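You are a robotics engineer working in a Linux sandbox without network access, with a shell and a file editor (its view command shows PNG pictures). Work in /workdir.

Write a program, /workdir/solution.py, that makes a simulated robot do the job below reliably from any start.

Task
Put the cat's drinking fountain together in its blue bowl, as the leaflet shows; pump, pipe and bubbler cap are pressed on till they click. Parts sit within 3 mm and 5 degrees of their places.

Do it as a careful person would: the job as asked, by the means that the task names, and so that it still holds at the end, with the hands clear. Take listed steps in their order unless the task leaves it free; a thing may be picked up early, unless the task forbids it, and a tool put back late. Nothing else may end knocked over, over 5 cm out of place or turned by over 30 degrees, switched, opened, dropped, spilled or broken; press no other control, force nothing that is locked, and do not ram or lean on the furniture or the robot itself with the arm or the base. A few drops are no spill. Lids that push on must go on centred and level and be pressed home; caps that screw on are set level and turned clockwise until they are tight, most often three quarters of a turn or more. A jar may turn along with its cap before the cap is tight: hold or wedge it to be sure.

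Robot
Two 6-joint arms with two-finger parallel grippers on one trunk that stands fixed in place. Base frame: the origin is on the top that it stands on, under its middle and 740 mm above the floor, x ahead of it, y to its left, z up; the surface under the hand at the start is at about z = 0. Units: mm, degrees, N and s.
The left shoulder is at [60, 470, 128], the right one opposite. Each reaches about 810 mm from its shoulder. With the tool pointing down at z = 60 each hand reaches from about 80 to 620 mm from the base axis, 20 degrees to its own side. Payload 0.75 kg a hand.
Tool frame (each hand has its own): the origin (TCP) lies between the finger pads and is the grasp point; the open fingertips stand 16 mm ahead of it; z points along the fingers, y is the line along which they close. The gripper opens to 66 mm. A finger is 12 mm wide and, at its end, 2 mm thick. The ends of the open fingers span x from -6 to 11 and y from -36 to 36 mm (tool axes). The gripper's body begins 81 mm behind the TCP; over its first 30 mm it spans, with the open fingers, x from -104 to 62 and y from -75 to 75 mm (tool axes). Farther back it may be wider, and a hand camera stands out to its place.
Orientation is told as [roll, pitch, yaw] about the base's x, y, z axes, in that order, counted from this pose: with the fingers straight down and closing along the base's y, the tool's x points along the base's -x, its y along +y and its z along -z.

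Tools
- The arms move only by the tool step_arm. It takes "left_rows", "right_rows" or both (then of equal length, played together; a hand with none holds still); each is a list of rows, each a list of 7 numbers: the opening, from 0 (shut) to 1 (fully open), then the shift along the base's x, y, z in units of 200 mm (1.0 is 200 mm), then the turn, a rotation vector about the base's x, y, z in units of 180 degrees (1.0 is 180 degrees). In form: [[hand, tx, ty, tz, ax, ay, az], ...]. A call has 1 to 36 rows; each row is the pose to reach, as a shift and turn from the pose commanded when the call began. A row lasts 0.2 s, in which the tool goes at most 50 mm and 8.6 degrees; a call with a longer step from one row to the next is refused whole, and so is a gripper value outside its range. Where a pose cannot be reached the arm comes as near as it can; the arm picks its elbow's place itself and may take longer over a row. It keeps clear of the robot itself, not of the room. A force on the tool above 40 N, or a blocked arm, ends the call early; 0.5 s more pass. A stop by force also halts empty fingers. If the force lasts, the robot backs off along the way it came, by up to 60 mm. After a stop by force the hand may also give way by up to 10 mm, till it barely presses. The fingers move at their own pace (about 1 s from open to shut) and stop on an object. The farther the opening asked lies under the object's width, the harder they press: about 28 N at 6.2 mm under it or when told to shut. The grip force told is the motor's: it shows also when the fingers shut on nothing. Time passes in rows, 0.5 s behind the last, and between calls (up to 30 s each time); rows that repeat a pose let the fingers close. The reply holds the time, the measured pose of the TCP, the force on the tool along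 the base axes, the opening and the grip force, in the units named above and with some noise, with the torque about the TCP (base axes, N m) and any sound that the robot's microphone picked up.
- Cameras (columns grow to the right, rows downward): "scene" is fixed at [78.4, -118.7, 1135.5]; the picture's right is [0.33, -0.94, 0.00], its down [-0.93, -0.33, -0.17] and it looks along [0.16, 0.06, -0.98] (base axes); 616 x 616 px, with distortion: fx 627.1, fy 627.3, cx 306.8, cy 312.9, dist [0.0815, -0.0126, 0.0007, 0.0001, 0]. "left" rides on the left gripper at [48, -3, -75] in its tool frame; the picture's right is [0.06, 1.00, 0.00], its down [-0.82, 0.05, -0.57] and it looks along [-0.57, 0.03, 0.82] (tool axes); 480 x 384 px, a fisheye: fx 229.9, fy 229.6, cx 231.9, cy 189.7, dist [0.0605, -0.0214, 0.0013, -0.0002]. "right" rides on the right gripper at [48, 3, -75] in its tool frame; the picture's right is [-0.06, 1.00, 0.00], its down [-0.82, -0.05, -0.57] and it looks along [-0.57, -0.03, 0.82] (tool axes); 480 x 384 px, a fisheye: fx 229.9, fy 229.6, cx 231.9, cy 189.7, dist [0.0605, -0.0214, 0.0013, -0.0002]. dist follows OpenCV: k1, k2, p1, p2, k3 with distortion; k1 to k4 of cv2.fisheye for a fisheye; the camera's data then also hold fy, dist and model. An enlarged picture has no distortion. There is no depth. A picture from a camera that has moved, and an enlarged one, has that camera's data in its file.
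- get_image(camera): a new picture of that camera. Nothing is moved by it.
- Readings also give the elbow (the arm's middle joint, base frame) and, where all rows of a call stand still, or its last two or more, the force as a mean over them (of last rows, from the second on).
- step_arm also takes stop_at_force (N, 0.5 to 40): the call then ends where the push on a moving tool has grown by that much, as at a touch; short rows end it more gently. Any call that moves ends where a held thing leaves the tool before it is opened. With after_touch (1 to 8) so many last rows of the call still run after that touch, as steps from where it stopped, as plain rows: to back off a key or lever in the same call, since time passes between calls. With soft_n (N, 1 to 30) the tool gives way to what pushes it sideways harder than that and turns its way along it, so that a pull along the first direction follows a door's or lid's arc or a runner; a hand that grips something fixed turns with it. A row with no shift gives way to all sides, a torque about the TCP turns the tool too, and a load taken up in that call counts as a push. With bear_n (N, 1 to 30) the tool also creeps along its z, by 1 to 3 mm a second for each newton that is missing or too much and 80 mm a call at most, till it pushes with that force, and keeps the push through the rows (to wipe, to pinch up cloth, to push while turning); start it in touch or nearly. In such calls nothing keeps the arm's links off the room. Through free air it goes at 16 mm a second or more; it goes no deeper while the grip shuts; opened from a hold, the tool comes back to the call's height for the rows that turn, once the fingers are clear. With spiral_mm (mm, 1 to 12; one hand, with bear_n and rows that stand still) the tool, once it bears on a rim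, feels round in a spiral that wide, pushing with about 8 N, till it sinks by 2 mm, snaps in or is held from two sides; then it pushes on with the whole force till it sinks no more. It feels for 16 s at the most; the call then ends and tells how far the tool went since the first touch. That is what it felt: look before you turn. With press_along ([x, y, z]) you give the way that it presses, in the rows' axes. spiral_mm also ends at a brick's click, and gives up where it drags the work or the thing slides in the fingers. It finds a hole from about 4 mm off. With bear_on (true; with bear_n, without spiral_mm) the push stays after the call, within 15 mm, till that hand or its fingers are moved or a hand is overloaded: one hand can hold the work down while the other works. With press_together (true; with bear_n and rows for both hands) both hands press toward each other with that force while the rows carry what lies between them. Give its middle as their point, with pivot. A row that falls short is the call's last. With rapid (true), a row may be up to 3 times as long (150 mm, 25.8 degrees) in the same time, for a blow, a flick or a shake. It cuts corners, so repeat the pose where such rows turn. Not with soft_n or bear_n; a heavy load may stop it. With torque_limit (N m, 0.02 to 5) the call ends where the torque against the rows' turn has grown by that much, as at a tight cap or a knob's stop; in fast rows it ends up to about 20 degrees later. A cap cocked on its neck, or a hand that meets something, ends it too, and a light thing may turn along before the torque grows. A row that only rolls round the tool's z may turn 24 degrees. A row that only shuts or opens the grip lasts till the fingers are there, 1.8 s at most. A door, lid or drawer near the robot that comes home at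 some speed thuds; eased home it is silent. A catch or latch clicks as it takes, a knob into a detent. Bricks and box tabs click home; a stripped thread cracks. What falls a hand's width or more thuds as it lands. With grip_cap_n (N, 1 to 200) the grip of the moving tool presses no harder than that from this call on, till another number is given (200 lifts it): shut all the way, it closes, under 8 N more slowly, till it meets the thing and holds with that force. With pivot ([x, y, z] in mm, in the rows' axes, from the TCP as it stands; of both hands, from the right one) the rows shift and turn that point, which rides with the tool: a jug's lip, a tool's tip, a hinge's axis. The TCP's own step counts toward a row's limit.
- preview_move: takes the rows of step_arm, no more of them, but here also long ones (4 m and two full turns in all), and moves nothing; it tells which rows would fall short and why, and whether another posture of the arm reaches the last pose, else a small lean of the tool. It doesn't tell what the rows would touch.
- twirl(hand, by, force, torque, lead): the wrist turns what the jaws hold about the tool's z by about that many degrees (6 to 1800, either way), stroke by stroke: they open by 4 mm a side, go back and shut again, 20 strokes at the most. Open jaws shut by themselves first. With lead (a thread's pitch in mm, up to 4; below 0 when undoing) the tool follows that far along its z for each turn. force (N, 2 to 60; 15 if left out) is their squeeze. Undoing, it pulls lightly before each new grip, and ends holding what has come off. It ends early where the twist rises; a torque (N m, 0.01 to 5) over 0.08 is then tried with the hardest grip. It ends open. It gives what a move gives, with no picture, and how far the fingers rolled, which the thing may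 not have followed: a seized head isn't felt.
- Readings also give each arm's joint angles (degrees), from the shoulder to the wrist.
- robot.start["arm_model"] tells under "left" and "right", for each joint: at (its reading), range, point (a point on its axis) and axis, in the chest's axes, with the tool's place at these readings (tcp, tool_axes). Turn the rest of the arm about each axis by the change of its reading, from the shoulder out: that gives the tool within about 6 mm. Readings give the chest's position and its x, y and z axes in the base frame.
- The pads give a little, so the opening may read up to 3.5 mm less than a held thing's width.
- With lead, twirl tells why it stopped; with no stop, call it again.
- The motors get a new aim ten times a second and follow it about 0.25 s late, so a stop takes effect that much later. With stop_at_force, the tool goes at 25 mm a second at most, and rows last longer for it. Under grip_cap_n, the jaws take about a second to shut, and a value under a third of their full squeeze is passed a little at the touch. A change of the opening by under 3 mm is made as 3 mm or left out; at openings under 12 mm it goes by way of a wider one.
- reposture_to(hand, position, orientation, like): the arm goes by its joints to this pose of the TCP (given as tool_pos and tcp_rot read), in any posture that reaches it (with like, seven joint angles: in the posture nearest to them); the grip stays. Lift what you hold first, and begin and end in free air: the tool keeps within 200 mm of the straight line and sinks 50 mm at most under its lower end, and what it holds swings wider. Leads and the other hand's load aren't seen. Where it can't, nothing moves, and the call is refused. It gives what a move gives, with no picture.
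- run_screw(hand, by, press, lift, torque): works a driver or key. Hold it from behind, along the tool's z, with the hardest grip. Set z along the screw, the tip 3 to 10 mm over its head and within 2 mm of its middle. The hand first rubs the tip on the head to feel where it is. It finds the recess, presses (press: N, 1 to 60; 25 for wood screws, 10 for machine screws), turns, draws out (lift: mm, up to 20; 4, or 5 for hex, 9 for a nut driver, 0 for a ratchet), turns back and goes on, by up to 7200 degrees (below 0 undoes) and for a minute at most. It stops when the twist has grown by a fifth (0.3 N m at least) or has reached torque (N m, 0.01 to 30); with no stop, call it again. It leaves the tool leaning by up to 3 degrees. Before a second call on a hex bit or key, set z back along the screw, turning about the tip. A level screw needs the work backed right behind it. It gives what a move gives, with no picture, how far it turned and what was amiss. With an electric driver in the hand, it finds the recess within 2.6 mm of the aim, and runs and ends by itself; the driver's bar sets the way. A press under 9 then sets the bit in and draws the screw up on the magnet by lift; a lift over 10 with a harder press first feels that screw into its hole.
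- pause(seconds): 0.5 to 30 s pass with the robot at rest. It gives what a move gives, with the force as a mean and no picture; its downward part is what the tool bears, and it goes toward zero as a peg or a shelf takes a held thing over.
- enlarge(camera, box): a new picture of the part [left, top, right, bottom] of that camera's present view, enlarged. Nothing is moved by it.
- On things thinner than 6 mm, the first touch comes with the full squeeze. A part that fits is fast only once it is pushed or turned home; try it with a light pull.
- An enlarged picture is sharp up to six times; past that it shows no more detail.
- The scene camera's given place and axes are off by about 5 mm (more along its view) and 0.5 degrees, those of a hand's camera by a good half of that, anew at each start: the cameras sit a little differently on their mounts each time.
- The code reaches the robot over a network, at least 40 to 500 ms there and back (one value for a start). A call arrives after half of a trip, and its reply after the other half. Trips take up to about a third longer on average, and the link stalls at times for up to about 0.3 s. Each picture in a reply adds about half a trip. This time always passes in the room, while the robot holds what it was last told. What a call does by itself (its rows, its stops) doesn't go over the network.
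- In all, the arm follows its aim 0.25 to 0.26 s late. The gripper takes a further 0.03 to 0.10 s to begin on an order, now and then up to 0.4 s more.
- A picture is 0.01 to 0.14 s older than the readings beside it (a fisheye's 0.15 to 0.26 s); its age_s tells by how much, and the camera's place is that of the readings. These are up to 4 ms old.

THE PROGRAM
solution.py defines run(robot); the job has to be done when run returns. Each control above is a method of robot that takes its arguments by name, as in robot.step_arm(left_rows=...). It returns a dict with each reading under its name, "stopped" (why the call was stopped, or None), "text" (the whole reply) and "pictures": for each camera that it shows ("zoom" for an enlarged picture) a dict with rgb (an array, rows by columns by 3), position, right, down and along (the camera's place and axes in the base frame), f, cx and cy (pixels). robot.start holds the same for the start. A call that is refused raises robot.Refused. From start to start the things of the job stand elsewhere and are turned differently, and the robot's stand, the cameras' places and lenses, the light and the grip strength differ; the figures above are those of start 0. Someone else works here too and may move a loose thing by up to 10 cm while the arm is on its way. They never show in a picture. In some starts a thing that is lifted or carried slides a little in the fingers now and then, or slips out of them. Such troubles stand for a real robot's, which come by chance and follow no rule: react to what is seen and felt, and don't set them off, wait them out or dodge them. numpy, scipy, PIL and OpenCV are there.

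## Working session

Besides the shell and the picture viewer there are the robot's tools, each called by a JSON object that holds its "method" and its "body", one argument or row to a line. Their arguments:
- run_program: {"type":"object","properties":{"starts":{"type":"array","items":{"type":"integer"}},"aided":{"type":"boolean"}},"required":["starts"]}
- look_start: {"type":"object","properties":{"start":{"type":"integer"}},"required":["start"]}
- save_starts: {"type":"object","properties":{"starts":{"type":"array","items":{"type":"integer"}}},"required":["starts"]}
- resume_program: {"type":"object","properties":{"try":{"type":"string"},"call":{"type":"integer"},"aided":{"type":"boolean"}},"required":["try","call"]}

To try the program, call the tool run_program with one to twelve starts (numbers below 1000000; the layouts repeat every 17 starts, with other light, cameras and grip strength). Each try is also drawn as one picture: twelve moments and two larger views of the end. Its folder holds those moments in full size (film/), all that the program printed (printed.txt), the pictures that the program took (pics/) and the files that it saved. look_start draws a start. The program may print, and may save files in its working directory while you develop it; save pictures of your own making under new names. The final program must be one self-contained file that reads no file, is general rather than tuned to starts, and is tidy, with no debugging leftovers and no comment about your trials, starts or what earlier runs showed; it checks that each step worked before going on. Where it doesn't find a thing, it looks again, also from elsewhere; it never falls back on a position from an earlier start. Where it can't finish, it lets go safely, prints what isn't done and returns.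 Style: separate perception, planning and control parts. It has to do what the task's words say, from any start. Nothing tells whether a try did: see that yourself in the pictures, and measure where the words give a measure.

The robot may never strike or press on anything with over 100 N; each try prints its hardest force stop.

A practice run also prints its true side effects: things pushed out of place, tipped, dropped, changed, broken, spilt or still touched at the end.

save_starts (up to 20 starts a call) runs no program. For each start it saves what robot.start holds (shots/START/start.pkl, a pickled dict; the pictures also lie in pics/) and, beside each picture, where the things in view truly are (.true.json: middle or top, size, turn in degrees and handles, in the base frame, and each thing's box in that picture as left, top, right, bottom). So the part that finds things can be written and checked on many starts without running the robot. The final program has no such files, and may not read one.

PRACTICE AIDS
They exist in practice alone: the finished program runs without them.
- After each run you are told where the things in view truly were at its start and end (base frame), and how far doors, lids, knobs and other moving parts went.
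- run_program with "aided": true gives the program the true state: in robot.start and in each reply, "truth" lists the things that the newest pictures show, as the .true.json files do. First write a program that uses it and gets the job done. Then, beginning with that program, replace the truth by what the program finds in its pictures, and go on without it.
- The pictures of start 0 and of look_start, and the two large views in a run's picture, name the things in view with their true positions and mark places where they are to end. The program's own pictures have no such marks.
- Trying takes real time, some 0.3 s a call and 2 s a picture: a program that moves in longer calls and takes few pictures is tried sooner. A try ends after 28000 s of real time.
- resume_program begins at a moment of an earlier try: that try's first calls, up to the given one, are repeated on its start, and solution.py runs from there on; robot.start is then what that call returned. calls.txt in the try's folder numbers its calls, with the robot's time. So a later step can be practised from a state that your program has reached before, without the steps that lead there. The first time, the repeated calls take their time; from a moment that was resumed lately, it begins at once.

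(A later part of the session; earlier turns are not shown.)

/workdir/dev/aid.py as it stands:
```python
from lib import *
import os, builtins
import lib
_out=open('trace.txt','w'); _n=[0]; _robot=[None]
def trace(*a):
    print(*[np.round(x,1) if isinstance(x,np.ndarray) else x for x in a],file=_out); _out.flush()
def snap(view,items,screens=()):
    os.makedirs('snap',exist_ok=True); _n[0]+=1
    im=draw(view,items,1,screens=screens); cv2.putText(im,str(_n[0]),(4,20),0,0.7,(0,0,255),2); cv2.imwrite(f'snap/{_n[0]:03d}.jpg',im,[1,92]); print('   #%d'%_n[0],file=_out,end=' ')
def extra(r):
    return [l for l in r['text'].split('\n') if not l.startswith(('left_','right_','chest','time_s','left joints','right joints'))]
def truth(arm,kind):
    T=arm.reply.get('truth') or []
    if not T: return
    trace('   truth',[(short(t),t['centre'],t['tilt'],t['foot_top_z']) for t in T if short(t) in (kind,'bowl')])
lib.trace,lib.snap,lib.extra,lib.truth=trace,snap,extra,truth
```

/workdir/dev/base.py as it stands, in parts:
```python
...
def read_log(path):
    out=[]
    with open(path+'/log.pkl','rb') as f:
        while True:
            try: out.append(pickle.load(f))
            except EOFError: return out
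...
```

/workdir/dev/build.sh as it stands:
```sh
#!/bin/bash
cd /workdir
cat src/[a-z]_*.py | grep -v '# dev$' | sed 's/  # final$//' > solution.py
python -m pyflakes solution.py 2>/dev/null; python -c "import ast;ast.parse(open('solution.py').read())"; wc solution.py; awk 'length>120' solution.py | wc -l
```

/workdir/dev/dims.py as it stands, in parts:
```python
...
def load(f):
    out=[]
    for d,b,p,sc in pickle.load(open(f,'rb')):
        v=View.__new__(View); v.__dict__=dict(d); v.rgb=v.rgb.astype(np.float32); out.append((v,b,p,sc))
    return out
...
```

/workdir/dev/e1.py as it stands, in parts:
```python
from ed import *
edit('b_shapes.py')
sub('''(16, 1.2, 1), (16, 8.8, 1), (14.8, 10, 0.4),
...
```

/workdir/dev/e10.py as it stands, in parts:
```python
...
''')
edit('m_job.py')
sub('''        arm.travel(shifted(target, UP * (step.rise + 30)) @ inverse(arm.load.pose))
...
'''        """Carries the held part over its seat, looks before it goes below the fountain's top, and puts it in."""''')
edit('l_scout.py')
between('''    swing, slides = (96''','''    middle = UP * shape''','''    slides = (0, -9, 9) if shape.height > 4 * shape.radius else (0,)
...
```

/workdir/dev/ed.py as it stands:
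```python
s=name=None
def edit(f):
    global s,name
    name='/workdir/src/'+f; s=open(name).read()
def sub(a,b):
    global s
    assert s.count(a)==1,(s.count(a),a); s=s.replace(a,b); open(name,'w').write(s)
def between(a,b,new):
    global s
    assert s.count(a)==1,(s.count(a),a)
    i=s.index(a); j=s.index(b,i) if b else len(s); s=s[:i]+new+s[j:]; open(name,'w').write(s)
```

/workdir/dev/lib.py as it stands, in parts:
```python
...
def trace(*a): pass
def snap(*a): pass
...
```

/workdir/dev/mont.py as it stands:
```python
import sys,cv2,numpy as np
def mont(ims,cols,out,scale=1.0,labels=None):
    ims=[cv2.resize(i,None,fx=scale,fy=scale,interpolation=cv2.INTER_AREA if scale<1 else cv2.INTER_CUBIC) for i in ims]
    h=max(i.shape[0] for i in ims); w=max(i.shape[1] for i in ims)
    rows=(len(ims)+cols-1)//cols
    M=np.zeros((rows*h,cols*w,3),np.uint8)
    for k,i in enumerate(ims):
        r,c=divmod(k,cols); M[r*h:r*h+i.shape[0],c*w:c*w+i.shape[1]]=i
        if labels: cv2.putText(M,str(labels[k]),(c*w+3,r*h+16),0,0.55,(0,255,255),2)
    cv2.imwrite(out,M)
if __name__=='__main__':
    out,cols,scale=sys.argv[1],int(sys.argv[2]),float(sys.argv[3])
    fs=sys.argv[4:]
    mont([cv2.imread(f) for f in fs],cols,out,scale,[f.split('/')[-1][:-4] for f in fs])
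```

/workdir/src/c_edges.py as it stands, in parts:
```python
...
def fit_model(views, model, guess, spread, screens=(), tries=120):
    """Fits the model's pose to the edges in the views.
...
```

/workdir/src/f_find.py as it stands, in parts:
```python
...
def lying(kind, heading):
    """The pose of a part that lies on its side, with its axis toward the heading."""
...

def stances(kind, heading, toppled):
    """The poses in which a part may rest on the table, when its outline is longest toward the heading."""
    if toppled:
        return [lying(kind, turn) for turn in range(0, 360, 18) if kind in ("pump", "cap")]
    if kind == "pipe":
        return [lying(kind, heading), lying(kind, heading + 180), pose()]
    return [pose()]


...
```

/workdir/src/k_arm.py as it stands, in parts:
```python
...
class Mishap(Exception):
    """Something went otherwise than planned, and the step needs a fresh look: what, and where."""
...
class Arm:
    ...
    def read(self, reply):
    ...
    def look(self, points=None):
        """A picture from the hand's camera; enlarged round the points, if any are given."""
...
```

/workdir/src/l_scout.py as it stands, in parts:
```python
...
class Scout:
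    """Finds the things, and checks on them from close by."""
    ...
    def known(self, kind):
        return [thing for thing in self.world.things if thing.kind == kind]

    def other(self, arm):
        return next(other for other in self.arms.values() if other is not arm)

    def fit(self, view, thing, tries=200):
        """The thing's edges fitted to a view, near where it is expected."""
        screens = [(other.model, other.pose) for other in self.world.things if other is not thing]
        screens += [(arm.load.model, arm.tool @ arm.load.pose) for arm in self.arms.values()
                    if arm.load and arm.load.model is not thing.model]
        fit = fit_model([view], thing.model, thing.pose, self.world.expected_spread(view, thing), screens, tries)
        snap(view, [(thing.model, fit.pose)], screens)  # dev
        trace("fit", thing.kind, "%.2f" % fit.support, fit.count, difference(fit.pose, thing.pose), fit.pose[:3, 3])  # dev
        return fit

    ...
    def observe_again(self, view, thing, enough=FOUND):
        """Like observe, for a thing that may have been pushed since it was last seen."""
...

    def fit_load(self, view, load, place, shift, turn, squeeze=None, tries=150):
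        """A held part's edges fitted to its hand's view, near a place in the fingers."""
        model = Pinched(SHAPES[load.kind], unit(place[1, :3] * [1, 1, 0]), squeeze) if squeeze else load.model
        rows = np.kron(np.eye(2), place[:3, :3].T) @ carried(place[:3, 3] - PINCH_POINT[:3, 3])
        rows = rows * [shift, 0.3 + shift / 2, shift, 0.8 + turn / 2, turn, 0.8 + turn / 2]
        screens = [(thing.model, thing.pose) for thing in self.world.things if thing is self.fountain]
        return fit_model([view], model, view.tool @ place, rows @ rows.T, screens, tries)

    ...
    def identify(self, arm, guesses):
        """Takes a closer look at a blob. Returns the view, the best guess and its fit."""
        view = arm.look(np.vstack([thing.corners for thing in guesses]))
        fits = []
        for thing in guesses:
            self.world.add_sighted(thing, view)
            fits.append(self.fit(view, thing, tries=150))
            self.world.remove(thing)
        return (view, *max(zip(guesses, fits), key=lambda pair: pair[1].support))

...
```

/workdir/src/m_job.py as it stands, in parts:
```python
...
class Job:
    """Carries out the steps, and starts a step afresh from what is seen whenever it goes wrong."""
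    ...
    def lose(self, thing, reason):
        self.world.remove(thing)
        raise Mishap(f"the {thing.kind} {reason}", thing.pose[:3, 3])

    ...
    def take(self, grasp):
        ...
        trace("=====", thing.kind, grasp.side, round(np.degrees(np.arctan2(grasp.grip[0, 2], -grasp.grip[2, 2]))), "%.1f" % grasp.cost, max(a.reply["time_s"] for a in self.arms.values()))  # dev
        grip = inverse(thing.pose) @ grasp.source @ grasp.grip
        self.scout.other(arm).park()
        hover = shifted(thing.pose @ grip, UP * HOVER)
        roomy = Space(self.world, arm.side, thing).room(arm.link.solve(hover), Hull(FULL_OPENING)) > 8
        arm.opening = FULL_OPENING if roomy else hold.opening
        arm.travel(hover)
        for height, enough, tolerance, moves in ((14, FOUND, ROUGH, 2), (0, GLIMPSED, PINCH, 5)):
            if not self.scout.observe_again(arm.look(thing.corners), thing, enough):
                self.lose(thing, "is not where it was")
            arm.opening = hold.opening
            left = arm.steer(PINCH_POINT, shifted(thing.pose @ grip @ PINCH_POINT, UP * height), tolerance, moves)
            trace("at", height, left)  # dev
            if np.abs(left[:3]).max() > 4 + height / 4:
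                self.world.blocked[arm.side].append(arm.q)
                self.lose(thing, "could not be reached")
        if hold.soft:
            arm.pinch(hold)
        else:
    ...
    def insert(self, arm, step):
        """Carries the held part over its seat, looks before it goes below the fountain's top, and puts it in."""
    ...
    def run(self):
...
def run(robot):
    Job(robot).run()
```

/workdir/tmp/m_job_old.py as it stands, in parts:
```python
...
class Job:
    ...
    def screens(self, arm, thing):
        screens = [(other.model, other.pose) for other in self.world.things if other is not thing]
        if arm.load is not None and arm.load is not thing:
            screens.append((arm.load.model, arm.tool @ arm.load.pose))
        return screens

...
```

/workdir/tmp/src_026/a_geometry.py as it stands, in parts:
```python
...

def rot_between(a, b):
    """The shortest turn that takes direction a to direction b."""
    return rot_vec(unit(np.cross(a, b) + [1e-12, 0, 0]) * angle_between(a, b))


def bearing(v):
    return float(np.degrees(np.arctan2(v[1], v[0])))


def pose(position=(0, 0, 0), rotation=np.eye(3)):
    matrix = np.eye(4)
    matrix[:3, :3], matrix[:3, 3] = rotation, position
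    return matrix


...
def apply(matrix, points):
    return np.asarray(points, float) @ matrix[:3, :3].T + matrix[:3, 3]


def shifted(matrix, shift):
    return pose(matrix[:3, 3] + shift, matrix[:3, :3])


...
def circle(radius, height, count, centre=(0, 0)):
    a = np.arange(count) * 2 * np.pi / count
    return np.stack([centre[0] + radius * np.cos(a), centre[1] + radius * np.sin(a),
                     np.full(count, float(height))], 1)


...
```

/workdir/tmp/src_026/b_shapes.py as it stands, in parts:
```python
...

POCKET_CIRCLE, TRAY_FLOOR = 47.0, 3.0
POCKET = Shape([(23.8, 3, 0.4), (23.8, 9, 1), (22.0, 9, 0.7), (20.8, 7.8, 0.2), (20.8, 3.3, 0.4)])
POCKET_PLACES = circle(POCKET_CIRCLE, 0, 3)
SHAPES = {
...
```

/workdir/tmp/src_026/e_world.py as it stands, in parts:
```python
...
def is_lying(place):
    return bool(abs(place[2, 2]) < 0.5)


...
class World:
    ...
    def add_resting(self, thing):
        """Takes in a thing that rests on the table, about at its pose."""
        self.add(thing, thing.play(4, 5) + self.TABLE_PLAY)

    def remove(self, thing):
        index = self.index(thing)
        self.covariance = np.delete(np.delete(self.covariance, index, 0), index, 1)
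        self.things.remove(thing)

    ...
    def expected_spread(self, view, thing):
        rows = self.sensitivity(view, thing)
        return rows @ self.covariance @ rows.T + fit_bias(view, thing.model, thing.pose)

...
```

```bash
cd /workdir && cat dev/lib.py dev/t31.py dev/retr.py dev/replay.py dev/snaps.py; ls runs | tail -30; ls runs/028_start3018; grep -n "pipe" runs/028_start3018/trace.txt | head -30 | cut -c1-170
```

```text
import glob as _g
for _f in sorted(_g.glob('/workdir/src/[a-z]_*.py')): exec(compile("\n".join("" if l.endswith("# final") else l for l in open(_f).read().split("\n")),_f,"exec"))
import pickle, json, sys
from mont import mont
from base import read_log, Log, plots
np.set_printoptions(linewidth=200,suppress=True,precision=2)
def draw(view,items,scale=2,crop=None,screens=()):
    im=cv2.resize(np.clip(view.rgb[...,::-1]*min(3,230/np.percentile(view.rgb,99)),0,255).astype(np.uint8),None,fx=scale,fy=scale,interpolation=cv2.INTER_CUBIC)
    pts=[]
    for k,(model,place) in enumerate(items):
        pr=EdgeProbe(view,model,place,3,[it for j,it in enumerate(items) if j!=k and isinstance(it[0],Model)]+list(screens))
        if not pr.count: continue
        b,t=pr.attraction(0.7); b=b[:,len(pr.offsets)//2]; pts.append(pr.pixels)
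        for (u,v),w in zip(pr.pixels,b):
            cv2.circle(im,(int(((u+.5)*scale-.5)*16),int(((v+.5)*scale-.5)*16)),14,(0,255,0) if w>0.35 else (0,0,255),-1,cv2.LINE_AA,4)
    if crop and pts:
        p=np.vstack(pts); c=(p.min(0)+p.max(0))/2*scale; h=np.ptp(p,axis=0).max()*scale*0.55+8
        im=cv2.resize(cv2.getRectSubPix(im,(int(2*h),int(2*h)),tuple(map(float,c))),(crop,crop),interpolation=cv2.INTER_AREA)
    return im
def short(t): return t['name'].split()[-1]
def true_pose(t):
    n=short(t); c=np.array(t['centre'],float)
    if n=='pipe':
        R=rot_z(t['yaw'])@rot_y(t['tilt']); return pose([c[0],c[1],10.4]-R[:,2]*45,R)
    return pose([c[0],c[1],0],rot_z(t['yaw']))
def read_pose(r,s): return pose(r[s+'_tool_pos'],Rotation.from_euler('xyz',r[s+'_tcp_rot'],degrees=True).as_matrix()@TOOL_DOWN)
def truth_all(i):
    o={}
    for c in('scene','left','right'):
        for t in json.load(open(f'/workdir/shots/{i}/pics/000_{c}.true.json'))['things']:
            if short(t) in SHAPES or short(t)=='leaflet': o[(short(t),tuple(t['centre']))]=dict(t,yaw=t['yaw']+30*(short(t)=='tray'))
    return list(o.values())
def trace(*a): pass
def snap(*a): pass
def truth(*a): pass
def extra(*a): pass
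# replay a run with the code it had; keep the view and the pose before each check of a soft part
import glob,sys,os,copy,pickle
RUN=sys.argv[1]
os.makedirs('/workdir/tmp/rp',exist_ok=True); os.chdir('/workdir/tmp/rp'); sys.path.insert(0,'/workdir/dev')
from lib import *
import lib
for f in sorted(glob.glob('/workdir/tmp/src_026/[a-z]_*.py')): exec(compile("\n".join("" if l.endswith("# final") else l for l in open(f).read().split("\n")),f,"exec"),lib.__dict__)
class Replay:
    class Refused(Exception): pass
    def __init__(s,run): s.L=read_log('/workdir/runs/'+run); s.start=s.L[0][2]; s.i=0
    def __getattr__(s,n):
        def call(**k):
            s.i+=1; m,kk,r=s.L[s.i]; assert m==n,(s.i,m,n); return r
        return call
out=[]; old=lib.Scout.check_load; names={id(v):k for k,v in lib.SHAPES.items()}; loads=[]
def hook(self,arm,view):
    if arm.load.kind in ('ring','sleeve'):
        if arm.load not in loads: loads.append(arm.load)
        v=dict(view.__dict__); v['rgb']=v['rgb'].astype(np.uint8)
        out.append(dict(kind=arm.load.kind,n=loads.index(arm.load),gap=arm.gap,force=arm.reply[arm.side+'_gripper_force'],load=arm.load.pose.copy(),view=v,fp=self.fountain.pose.copy(),fb=[(names[id(s)],p) for s,p in self.fountain.model.bodies]))
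        pickle.dump(out,open('/workdir/tmp/soft_%s.pkl'%RUN,'wb'))
    elif arm.load.kind=='cup': sys.exit()
    return old(self,arm,view)
lib.Scout.check_load=hook
lib.Job(Replay(RUN)).run()
import sys,glob,re
for d in sorted(glob.glob(f'/workdir/runs/{sys.argv[1]}*')):
    out=[]
    for l in open(d+'/trace.txt'):
        if l.startswith('====='): out.append([l.split()[1],0,l.split()[2][0]+l.split()[3]])
        if l.startswith('entered'): out[-1][1]+=1
    print(d.split('/')[-1],' '.join('%s(%s):%d'%(k,g,n) for k,n,g in out if n!=1))
import os,sys; sys.path.insert(0,'/workdir/dev'); os.chdir('/workdir/tmp/rp')
from aid import *
import aid,copy
class Replay:
    def __init__(s,run): s.L=read_log('/workdir/runs/'+run); s.start=s.L[0][2]; s.i=0
    def __getattr__(s,n):
        def call(**k):
            s.i+=1; m,kk,r=s.L[s.i]; assert m==n,(s.i,m,n); return r
        return call
if __name__=='__main__':
    V=[]
    def keep(view,items,screens=()): V.append((copy.copy(view),list(items[0][0].bodies),items[0][1],[(Model(m.bodies),p) for m,p in screens]))
    lib.snap=keep
    job=Job(Replay(sys.argv[1])); aided_survey(job)
    for step in STEPS: job.fit(step)
    names={id(v):k for k,v in SHAPES.items()}
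    out=[]
    for v,b,p,sc in V:
        v.rgb=v.rgb.astype(np.uint8); out.append((v.__dict__,[(names[id(s)],q) for s,q in b],p,[([(names[id(s)],q) for s,q in m.bodies],pp) for m,pp in sc]))
    pickle.dump(out,open('/workdir/dev/views009.pkl','wb')); print(len(out))
import sys,cv2,glob
from mont import mont
run=glob.glob(f'/workdir/runs/{sys.argv[1]}*')[0]; size=int(sys.argv[2]); ims=[cv2.resize(cv2.imread(f'{run}/snap/{int(n):03d}.jpg'),(size,size),interpolation=cv2.INTER_AREA) for n in sys.argv[3:]]
mont(ims,min(4,len(ims)),'/workdir/tmp/a.png')
023_start53
024_start36
024_start44
024_start53
025_start55
025_start62
026_start3000
026_start3001
026_start3002
026_start3003
026_start3004
026_start3005
026_start3006
026_start3007
026_start3008
026_start3009
026_start3010
026_start3011
027_start3001
027_start3005
027_start3006
027_start3011
027_start3012
027_start3013
027_start3014
027_start3015
028_start3006
028_start3016
028_start3017
028_start3018
calls.txt
film
film.png
log.pkl
pics
printed.txt
snap
solution.py
trace.txt
26:   #18 fit pipe 0.14 266 [-0.4  2.3 -1.4 -0.1 -1.  -0. ] [363.4 287.   -1.4]
33:   #22 fit pipe 0.84 67 [ 4.4 -3.1  2.1  0.2  0.4  0.4] [504.8 372.8  14.3]
34:   #23 fit pipe 0.79 129 [-2.  -2.2  3.1  0.   0.   3.1] [419.2 417.9  15.4]
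35:FOUND pipe True [505.9 373.8  12.2]
45:   #31 fit pipe 0.56 78 [-5.  -1.4  3.6 -0.9 -1.6 -2.2] [510.  374.1  15.8]
53:   #36 fit pipe 0.58 64 [-6.2  1.7 16.3 -0.5 -0.7  1.5] [510.2 377.1  28.5]
127:   #76 fit pipe 0.13 258 [ 4.4  0.5 -4.5  0.7 -1.3 -0. ] [374.7 287.1  -4.5]
222:===== pipe left -70 1.9 227.1
225:   #109 fit pipe 0.41 379 [-1.1  3.3 -1.4  1.4  2.3  2.5] [512.5 373.3  10.8]
227:   #110 fit pipe 0.41 437 [-1.2  0.2 -0.4  1.2  2.3  0.2] [512.  372.9  11.7]
230:   #111    #112 load pipe 0.50 0.50 3 136 [-1.6 -1.3 -0.3  1.   1.9 -1.8] 16.7
234:   #113    #114 load pipe 0.47 0.55 3 163 [ 0.2  0.1  0.   0.1 -0.  -0.1] 16.7
237:   #116    #117 load pipe 0.48 0.50 3 153 [-0.1 -0.   0.2 -0.   0.1 -0. ] 16.7
239:   #119    #120 load pipe 0.50 0.52 3 135 [ 0.3  0.1 -0.  -0.  -0.1 -0. ] 16.7
242:   truth [('bowl', [305.0, 30.0, 40.0], 0, [0.0, 80.0]), ('pipe', [305.0, 30.0, 106.0], 178, [61.0, 152.0])]
286:   truth [('bowl', [305.0, 30.0, 40.0], 0, [0.0, 80.0]), ('pipe', [278.0, 54.0, 44.0], 132, [4.0, 84.0])]
287:===== pipe left 0 0.2 294.8
289:   #124 fit pipe 0.09 471 [-2.3  1.9 -2.5  4.3  3.8 -0. ] [310.7  38.9  49.5]
290:   #125 fit pipe 0.09 471 [-2.3  1.9 -2.5  4.3  3.8 -0.1] [310.7  38.9  49.5]
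291:MISHAP ('the pipe is not where it was', array([312.95,  36.98,  51.97]))
326:   truth [('bowl', [305.0, 30.0, 40.0], 0, [0.0, 80.0]), ('pipe', [278.0, 54.0, 44.0], 132, [4.0, 84.0])]
327:===== pipe left 6 0.2 306.2
329:   #128 fit pipe 0.14 460 [ 1.4  0.8 -1.2 -2.4  1.7 -0.1] [313.   37.9  49.5]
330:   #129 fit pipe 0.08 454 [ 4.8 -4.4 -3.2 -8.  -3.7 -0. ] [316.4  32.8  47.5]
331:MISHAP ('the pipe is not where it was', array([311.61,  37.16,  50.7 ]))
366:   truth [('bowl', [305.0, 30.0, 40.0], 0, [0.0, 80.0]), ('pipe', [278.0, 54.0, 44.0], 132, [4.0, 84.0])]
401:   truth [('bowl', [305.0, 30.0, 40.0], 0, [0.0, 80.0]), ('pipe', [278.0, 54.0, 44.0], 132, [4.0, 84.0])]
402:MISHAP ('the pipe is not at its place', array([303.13,  33.63,   0.  ]))
629:   truth [('bowl', [305.0, 30.0, 40.0], 0, [0.0, 80.0]), ('pipe', [278.0, 54.0, 44.0], 132, [4.0, 84.0])]
664:   truth [('bowl', [305.0, 30.0, 40.0], 0, [0.0, 80.0]), ('pipe', [278.0, 54.0, 44.0], 132, [4.0, 84.0])]
```

```bash
cd /workdir/dev && rm -rf ../tmp/src_028 && cp -r ../src ../tmp/src_028 && cat > /tmp/e.py <<'EOF'
from ed import *
edit('f_find.py')
sub('''def stances(kind, heading, toppled):''','''def end_for_end(thing):
    """The pose that a lying part would have in the same place if it pointed the other way."""
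    middle, stance = UP * SHAPES[thing.kind].height / 2, lying(thing.kind, bearing(-thing.pose[:3, 2]))
    return shifted(stance, (apply(thing.pose, middle) - apply(stance, middle)) * [1, 1, 0])


def stances(kind, heading, toppled):''')
edit('l_scout.py')
between('''    def fit(self, view, thing, tries=200):''','''        snap(view, [(thing.model, fit.pose)], screens)  # dev''','''    def screens(self, thing):
        """What may hide a thing: the other things and the hands' loads, as (model, pose) pairs."""
        resting = [(other.model, other.pose) for other in self.world.things if other is not thing]
        return resting + [(arm.load.model, arm.tool @ arm.load.pose) for arm in self.arms.values()
                          if arm.load and arm.load.model is not thing.model]

    def fit(self, view, thing, tries=200):
        """The thing's edges fitted to a view, near where it is expected."""
        spread = self.world.expected_spread(view, thing)
        fit = fit_model([view], thing.model, thing.pose, spread, self.screens(thing), tries)
''')
sub('''snap(view, [(thing.model, fit.pose)], screens)  # dev''','''snap(view, [(thing.model, fit.pose)], self.screens(thing))  # dev''')
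sub('''    def fit_load(self, view, load, place, shift''','''    def turn_round(self, view, thing):
        """Tells whether a lying part suits a close view better end for end, and if so corrects the world."""
        places = thing.pose, end_for_end(thing)
        fits = [fit_model([view], thing.model, place, [2, 2, 6, 2, 2, 2], self.screens(thing)) for place in places]
        trace("ends", ["%.2f %d" % (fit.support, fit.count) for fit in fits])  # dev
        if fits[1].support < fits[0].support + 0.05:
            return False
        self.world.remove(thing)
        thing.pose = places[1]
        self.world.add_resting(thing)
        self.observe_again(view, thing)
        return True

    def fit_load(self, view, load, place, shift''')
sub('''        """Takes a closer look at a blob. Returns the view, the best guess and its fit."""''','''        """Takes a closer look at a blob. Returns the view, the guess with the best and most edges, and its fit."""''')
sub('''key=lambda pair: pair[1].support))''','''key=lambda pair: pair[1].support * min(pair[1].count, 120)))''')
edit('m_job.py')
sub('''            if not self.scout.observe_again(arm.look(thing.corners), thing, enough):
                self.lose(thing, "is not where it was")
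''','''            view = arm.look(thing.corners)
            if not self.scout.observe_again(view, thing, enough):
                self.lose(thing, "is not where it was")
            if height and is_lying(thing.pose) and self.scout.turn_round(view, thing):
                raise Mishap(f"the {thing.kind} points the other way", thing.pose[:3, 3])
''')
EOF
PYTHONPATH=. python /tmp/e.py && cat > t40.py <<'EOF'
# replay runs with the code they had; at the first close-up of a lying part, compare both ends
import glob,sys,os,copy,pickle
RUN,SRC=sys.argv[1:3]
os.makedirs('/workdir/tmp/rp',exist_ok=True); os.chdir('/workdir/tmp/rp'); sys.path.insert(0,'/workdir/dev')
from lib import *
import lib
new_screens,eft=lib.Scout.screens,lib.end_for_end
for f in sorted(glob.glob('/workdir/tmp/%s/[a-z]_*.py'%SRC)): exec(compile("\n".join("" if l.endswith("# final") else l for l in open(f).read().split("\n")),f,"exec"),lib.__dict__)
class Replay:
    class Refused(Exception): pass
    def __init__(s,run): s.L=read_log('/workdir/runs/'+run); s.start=s.L[0][2]; s.i=0
    def __getattr__(s,n):
        def call(**k):
            s.i+=1; m,kk,r=s.L[s.i]; assert m==n,(s.i,m,n); return r
        return call
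old=lib.Scout.observe_again
def hook(self,view,thing,enough=lib.FOUND):
    r=old(self,view,thing,enough)
    if thing.kind=='pipe' and lib.is_lying(thing.pose):
        fits=[lib.fit_model([view],thing.model,p,[2,2,6,2,2,2],new_screens(self,thing)) for p in (thing.pose,eft(thing))]
        print(RUN,r,["%.2f %d"%(f.support,f.count) for f in fits]); sys.exit()
    return r
lib.Scout.observe_again=hook
lib.Job(Replay(RUN)).run()
EOF
export OMP_NUM_THREADS=1
(python t40.py 028_start3018 src_028; for s in 3000 3001 3002 3003 3004 3005; do python t40.py 026_start$s src_026; done) 2>&1 | tail -20 &
(for s in 3006 3007 3008 3009 3010 3011; do python t40.py 026_start$s src_026; done) 2>&1 | tail -20; wait
```

```text
026_start3006 True ['0.70 357', '0.38 464']
026_start3007 True ['0.81 393', '0.58 425']
026_start3008 True ['0.82 241', '0.74 200']
026_start3009 True ['0.83 350', '0.49 466']
026_start3010 True ['0.70 244', '0.47 263']
026_start3011 True ['0.75 342', '0.51 453']
  File "/workdir/tmp/src_028/k_arm.py", line 160, in steer
    if not self.follow(self.straight(frame, change), shift=14, turn=4):
           ~~~~~~~~~~~^^^^^^^^^^^^^^^^^^^^^^^^^^^^^^^^^^^^^^^^^^^^^^^^
  File "/workdir/tmp/src_028/k_arm.py", line 104, in follow
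    if not self.send([difference(aim, aims[first - 1]) for aim in aims[first:first + self.MOST_ROWS]]):
           ~~~~~~~~~^^^^^^^^^^^^^^^^^^^^^^^^^^^^^^^^^^^^^^^^^^^^^^^^^^^^^^^^^^^^^^^^^^^^^^^^^^^^^^^^^^
  File "/workdir/tmp/src_028/k_arm.py", line 72, in send
    reply = self.robot.step_arm(**{self.side + "_rows": rows}, **options)
  File "/workdir/dev/t40.py", line 14, in call
    s.i+=1; m,kk,r=s.L[s.i]; assert m==n,(s.i,m,n); return r
                                    ^^^^
AssertionError: (33, 'enlarge', 'step_arm')
026_start3000 True ['0.69 351', '0.48 476']
026_start3001 True ['0.78 361', '0.49 473']
Looking again: the sleeve is not where it was.
026_start3002 True ['0.84 356', '0.51 468']
Looking again: the pump is not where it was.
026_start3003 True ['0.63 361', '0.39 474']
026_start3004 True ['0.64 389', '0.40 549']
026_start3005 True ['0.83 371', '0.51 461']
```

```bash
cd /workdir && cat > dev/sol_flip.py <<'EOF'
import sys; sys.path.insert(0,'/workdir/dev')
from aid import *
import traceback
def run(robot):
    job=Job(Log(robot)); job.steps=job.steps[:3]
    old=job.survey
    def survey(spot):
        old(spot)
        for t in job.scout.known('pipe'): t.pose=end_for_end(t)
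    job.survey=survey
    try: job.run()
    except Exception: print(traceback.format_exc()[-900:])
EOF
cp dev/sol_flip.py solution.py
```

```text
(no output)
```

{"method": "run_program", "body": {
  "starts": [3018,3008,3004,3010],
  "aided": true
}}

```text
start 3018: the program ran to its end; ended at 197 s after 145 calls; force stops 0; side effects: none; picture: runs/029_start3018/film.png
truly, at the start (base frame, mm): fountain bowl middle [305.0, 30.0, 40.0], turned -90.0 degrees; foam sleeve middle [100.0, 93.0, 13.0], turned -30.0 degrees; filter tray middle [172.0, 287.0, 12.0], turned -1.0 degrees; filter pod middle [87.0, -70.0, 9.0], turned 108.0 degrees; filter pod middle [160.0, -21.0, 9.0], turned 125.0 degrees; filter pod middle [303.0, 164.0, 9.0], turned -119.0 degrees; drinking dish middle [310.0, -187.0, 10.0], turned 88.0 degrees; seal ring middle [422.0, 183.0, 5.0], turned 85.0 degrees; spill cup middle [564.0, -243.0, 10.0], turned 49.0 degrees; water pump middle [381.0, 291.0, 24.0], turned 151.0 degrees; riser pipe middle [475.0, 391.0, 11.0], turned -30.0 degrees; bubbler cap middle [529.0, -346.0, 12.0], turned -114.0 degrees; leaflet middle [597.0, 64.0, 133.0], turned -100.0 degrees
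truly, at the end (base frame, mm): fountain bowl middle [305.0, 30.0, 40.0], turned -90.0 degrees; foam sleeve middle [304.0, 30.0, 27.0], turned 2.0 degrees; filter tray middle [172.0, 287.0, 12.0], turned -1.0 degrees; filter pod middle [87.0, -70.0, 9.0], turned 108.0 degrees; filter pod middle [160.0, -21.0, 9.0], turned 125.0 degrees; filter pod middle [303.0, 164.0, 9.0], turned -119.0 degrees; drinking dish middle [310.0, -187.0, 10.0], turned 88.0 degrees; seal ring middle [422.0, 183.0, 5.0], turned 85.0 degrees; spill cup middle [564.0, -243.0, 10.0], turned 49.0 degrees; water pump middle [305.0, 30.0, 32.0], turned 125.0 degrees; riser pipe middle [305.0, 30.0, 87.0], turned 16.0 degrees; bubbler cap middle [529.0, -346.0, 12.0], turned -114.0 degrees
Looking again: the pipe points the other way.
The fountain is put together.

start 3008: the program ran to its end; ended at 264 s after 188 calls; force stops 0; side effects: none; picture: runs/029_start3008/film.png
truly, at the start (base frame, mm): fountain bowl middle [319.0, 40.0, 40.0], turned -97.0 degrees; foam sleeve middle [137.0, 26.0, 13.0], turned 72.0 degrees; filter tray middle [311.0, 438.0, 12.0], turned -118.0 degrees; filter pod middle [244.0, -108.0, 9.0], turned -10.0 degrees; filter pod middle [189.0, 279.0, 9.0], turned -148.0 degrees; filter pod middle [311.0, -109.0, 9.0], turned -63.0 degrees; drinking dish middle [308.0, -259.0, 10.0], turned 2.0 degrees; seal ring middle [378.0, 272.0, 5.0], turned 6.0 degrees; spill cup middle [497.0, -272.0, 10.0], turned 15.0 degrees; water pump middle [258.0, 239.0, 24.0], turned -78.0 degrees; riser pipe middle [543.0, 361.0, 11.0], turned -126.0 degrees; bubbler cap middle [402.0, -121.0, 12.0], turned 111.0 degrees; leaflet middle [574.0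, 52.0, 133.0], turned -91.0 degrees
truly, at the end (base frame, mm): fountain bowl middle [319.0, 40.0, 40.0], turned -97.0 degrees; foam sleeve middle [319.0, 41.0, 27.0], turned 74.0 degrees; filter tray middle [311.0, 438.0, 12.0], turned -118.0 degrees; filter pod middle [244.0, -108.0, 9.0], turned -10.0 degrees; filter pod middle [189.0, 279.0, 9.0], turned -148.0 degrees; filter pod middle [311.0, -109.0, 9.0], turned -63.0 degrees; drinking dish middle [308.0, -259.0, 10.0], turned 2.0 degrees; seal ring middle [378.0, 272.0, 5.0], turned 6.0 degrees; spill cup middle [497.0, -272.0, 10.0], turned 15.0 degrees; water pump middle [319.0, 40.0, 32.0], turned -92.0 degrees; riser pipe middle [319.0, 40.0, 87.0], turned -165.0 degrees; bubbler cap middle [402.0, -121.0, 12.0], turned 111.0 degrees
Looking again: the pipe points the other way.
The fountain is put together.

start 3004: the program ran to its end; ended at 341 s after 174 calls; force stops 0; side effects: none; picture: runs/029_start3004/film.png
truly, at the start (base frame, mm): fountain bowl middle [305.0, 30.0, 40.0], turned -90.0 degrees; foam sleeve middle [183.0, 185.0, 13.0], turned 93.0 degrees; filter tray middle [343.0, 338.0, 12.0], turned 81.0 degrees; filter pod middle [175.0, -163.0, 9.0], turned -111.0 degrees; filter pod middle [268.0, -166.0, 9.0], turned -87.0 degrees; filter pod middle [338.0, -117.0, 9.0], turned 119.0 degrees; drinking dish middle [236.0, -328.0, 10.0], turned -163.0 degrees; seal ring middle [487.0, 258.0, 5.0], turned -88.0 degrees; spill cup middle [424.0, -421.0, 10.0], turned 112.0 degrees; water pump middle [111.0, 51.0, 24.0], turned -94.0 degrees; riser pipe middle [432.0, 26.0, 11.0], turned 89.0 degrees; bubbler cap middle [412.0, -327.0, 12.0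], turned -125.0 degrees; leaflet middle [572.0, -71.0, 133.0], turned -92.0 degrees
truly, at the end (base frame, mm): fountain bowl middle [305.0, 30.0, 40.0], turned -90.0 degrees; foam sleeve middle [305.0, 31.0, 27.0], turned 98.0 degrees; filter tray middle [343.0, 338.0, 12.0], turned 81.0 degrees; filter pod middle [175.0, -163.0, 9.0], turned -111.0 degrees; filter pod middle [268.0, -166.0, 9.0], turned -87.0 degrees; filter pod middle [338.0, -117.0, 9.0], turned 119.0 degrees; drinking dish middle [236.0, -328.0, 10.0], turned -163.0 degrees; seal ring middle [487.0, 258.0, 5.0], turned -88.0 degrees; spill cup middle [424.0, -421.0, 10.0], turned 112.0 degrees; water pump middle [305.0, 30.0, 32.0], turned -137.0 degrees; riser pipe middle [305.0, 30.0, 87.0], turned -151.0 degrees; bubbler cap middle [412.0, -327.0, 12.0], turned -125.0 degrees
Looking again: the pipe is not where it was.
The fountain is put together.

start 3010: the program ran to its end; ended at 234 s after 166 calls; force stops 0; side effects: none; picture: runs/029_start3010/film.png
truly, at the start (base frame, mm): fountain bowl middle [300.0, 40.0, 40.0], turned -93.0 degrees; foam sleeve middle [320.0, 181.0, 13.0], turned -88.0 degrees; filter tray middle [235.0, 433.0, 12.0], turned 2.0 degrees; filter pod middle [141.0, -203.0, 9.0], turned 109.0 degrees; filter pod middle [151.0, -1.0, 9.0], turned 177.0 degrees; filter pod middle [452.0, -130.0, 9.0], turned 114.0 degrees; drinking dish middle [332.0, -289.0, 10.0], turned -93.0 degrees; seal ring middle [444.0, 87.0, 5.0], turned 54.0 degrees; spill cup middle [482.0, -378.0, 10.0], turned 9.0 degrees; water pump middle [219.0, 257.0, 24.0], turned -1.0 degrees; riser pipe middle [322.0, -79.0, 11.0], turned 175.0 degrees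; bubbler cap middle [463.0, -257.0, 12.0], turned 73.0 degrees; leaflet middle [617.0, 4.0, 133.0], turned -97.0 degrees
truly, at the end (base frame, mm): fountain bowl middle [300.0, 39.0, 40.0], turned -93.0 degrees; foam sleeve middle [299.0, 40.0, 27.0], turned -87.0 degrees; filter tray middle [235.0, 433.0, 12.0], turned 2.0 degrees; filter pod middle [141.0, -203.0, 9.0], turned 109.0 degrees; filter pod middle [151.0, -1.0, 9.0], turned 177.0 degrees; filter pod middle [452.0, -130.0, 9.0], turned 114.0 degrees; drinking dish middle [332.0, -289.0, 10.0], turned -93.0 degrees; seal ring middle [444.0, 87.0, 5.0], turned 54.0 degrees; spill cup middle [482.0, -378.0, 10.0], turned 9.0 degrees; water pump middle [300.0, 39.0, 32.0], turned -1.0 degrees; riser pipe middle [300.0, 39.0, 87.0], turned 5.0 degrees; bubbler cap middle [463.0, -257.0, 12.0], turned 73.0 degrees
Looking again: the pipe is not where it was.
The fountain is put together.
```

```bash
cd /workdir && bash dev/build.sh && python -m pyflakes solution.py; python -c "import pyflakes" ; grep -n "trace\|snap(\|truth\|# dev\|# final\|open(" solution.py; grep -n "#" solution.py | grep -v "=====" | cut -c1-170
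cat > /tmp/unused.py <<'EOF'
import ast,re
src=open('/workdir/solution.py').read(); tree=ast.parse(src)
for f in ast.walk(tree):
    if isinstance(f,ast.FunctionDef):
        st={n.id for n in ast.walk(f) if isinstance(n,ast.Name) and isinstance(n.ctx,ast.Store)}|{a.arg for a in f.args.args}
        ld={n.id for n in ast.walk(f) if isinstance(n,ast.Name) and isinstance(n.ctx,ast.Load)}
        u=st-ld-{'_','self'}
        if u: print(f.name,f.lineno,u)
        if len(re.findall(r'\b'+f.name+r'\b',src))<2: print('unused fn',f.name)
for n in set(re.findall(r'\b[A-Z][A-Z_]{2,}\b',src)):
    if len(re.findall(r'\b'+n+r'\b',src))<2: print('const',n)
attrs={n.attr for n in ast.walk(tree) if isinstance(n,ast.Attribute) and isinstance(n.ctx,ast.Store)}-{n.attr for n in ast.walk(tree) if isinstance(n,ast.Attribute) and isinstance(n.ctx,ast.Load)}
print('attrs',attrs)
EOF
python /tmp/unused.py
```

```text
  2116  12458 104996 solution.py
0
13:# Geometry. Lengths are in mm, angles in degrees, poses are 4 x 4 matrices.
117:# The parts: bodies of revolution, standing on z = 0 as they are to be fitted.
240:# Perception: pictures, and fitting known edges to them.
469:# The robot's build: fingers, hand camera and the arm's kinematics.
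477:SIGHT_ANGLE = 14.0  # from the tool's axis to the middle of what the camera sees past the fingers
574:# Perception: where the things are, and how far the arms' readings are off.
733:# Perception: finding the leaflet and the loose parts on the table.
741:# Blueness, greenness and lightness beside the table's wood, and how much each may vary.
896:# Planning: room for the arm, grasps and routes.
1071:CAUTIONS = (1.0, 0.6, 0.25, 0.05)  # shares of the usual room round the gripper, to be tried in turn
1222:# Control: moving one arm precisely in spite of its soft joints, and taking its pictures.
1225:# Tolerances for steering: three shifts and three turns, in the base's axes.
1250:    SOFTNESS = np.array([0.22, 0.22, 0.22, 0.54, 0.47, 0.54])  # degrees for a newton metre
1454:# Looking about: using the hands' cameras to keep the world up to date.
1457:# Places of the left hand over the table (x, y, heading, lean); the right hand's are their mirror images.
1461:# Shares of a thing's edges that must show: if it was just seen there, if it is expected, if not, and to look no more.
1702:# The job: one part after the other, each taken, put in, and checked.
1724:FLOORS = (8, 53, 78)  # the heights of the bowl's, the tray's and the dish's floor
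1747:        self.taken = None  # the part last taken up, as it stood
1748:        self.delivery = None  # the arm and the seat, while a part is in the fountain and not yet found home
1774:    # ---- Taking a part up and setting it down ----
1863:    # ---- Putting a part in ----
2052:    # ---- The whole job ----
unused fn rot_between
outline 498 {'eye', 'focal'}
stand_clear 2071 {'spot'}
const TRAY_FLOOR
const INTER_LINEAR
const MORPH_ELLIPSE
const TM_CCORR
const BORDER_REPLICATE
attrs set()
python3.13: No module named pyflakes
Traceback (most recent call last):
  File "<string>", line 1, in <module>
    import pyflakes
ModuleNotFoundError: No module named 'pyflakes'
```

```bash
cd /workdir/dev && grep -l "rot_between\|TRAY_FLOOR" *.py | head; cat > /tmp/e.py <<'EOF'
from ed import *
edit('a_geometry.py')
between('def rot_between(a, b):','def bearing(v):','')
edit('b_shapes.py')
sub('POCKET_CIRCLE, TRAY_FLOOR = 47.0, 3.0\n','')
sub('circle(POCKET_CIRCLE, 0, 3)','circle(47, 0, 3)')
EOF
PYTHONPATH=. python /tmp/e.py; cd ..; cat >> /tmp/unused.py <<'EOF'
import symtable,builtins
top=symtable.symtable(src,'s','exec'); defined={s.get_name() for s in top.get_symbols() if s.is_assigned() or s.is_imported() or s.is_namespace()}|set(dir(builtins))
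used=set()
def walk(t):
    for s in t.get_symbols():
        if s.is_global() and s.is_referenced():
            used.add(s.get_name())
            if s.get_name() not in defined: print('undefined',s.get_name(),t.get_name())
    for c in t.get_children(): walk(c)
walk(top)
print('unused globals',[s.get_name() for s in top.get_symbols() if s.get_name() not in used and not s.is_referenced()])
EOF
cp /tmp/unused.py dev/lint.py; bash dev/build.sh; python dev/lint.py; cp solution.py dev/good_030.py
```

```text
good_017.py
  2110  12430 104776 solution.py
0
outline 492 {'eye', 'focal'}
stand_clear 2065 {'spot'}
const MORPH_ELLIPSE
const INTER_LINEAR
const BORDER_REPLICATE
const TM_CCORR
attrs set()
unused globals ['POCKET', 'run']
```

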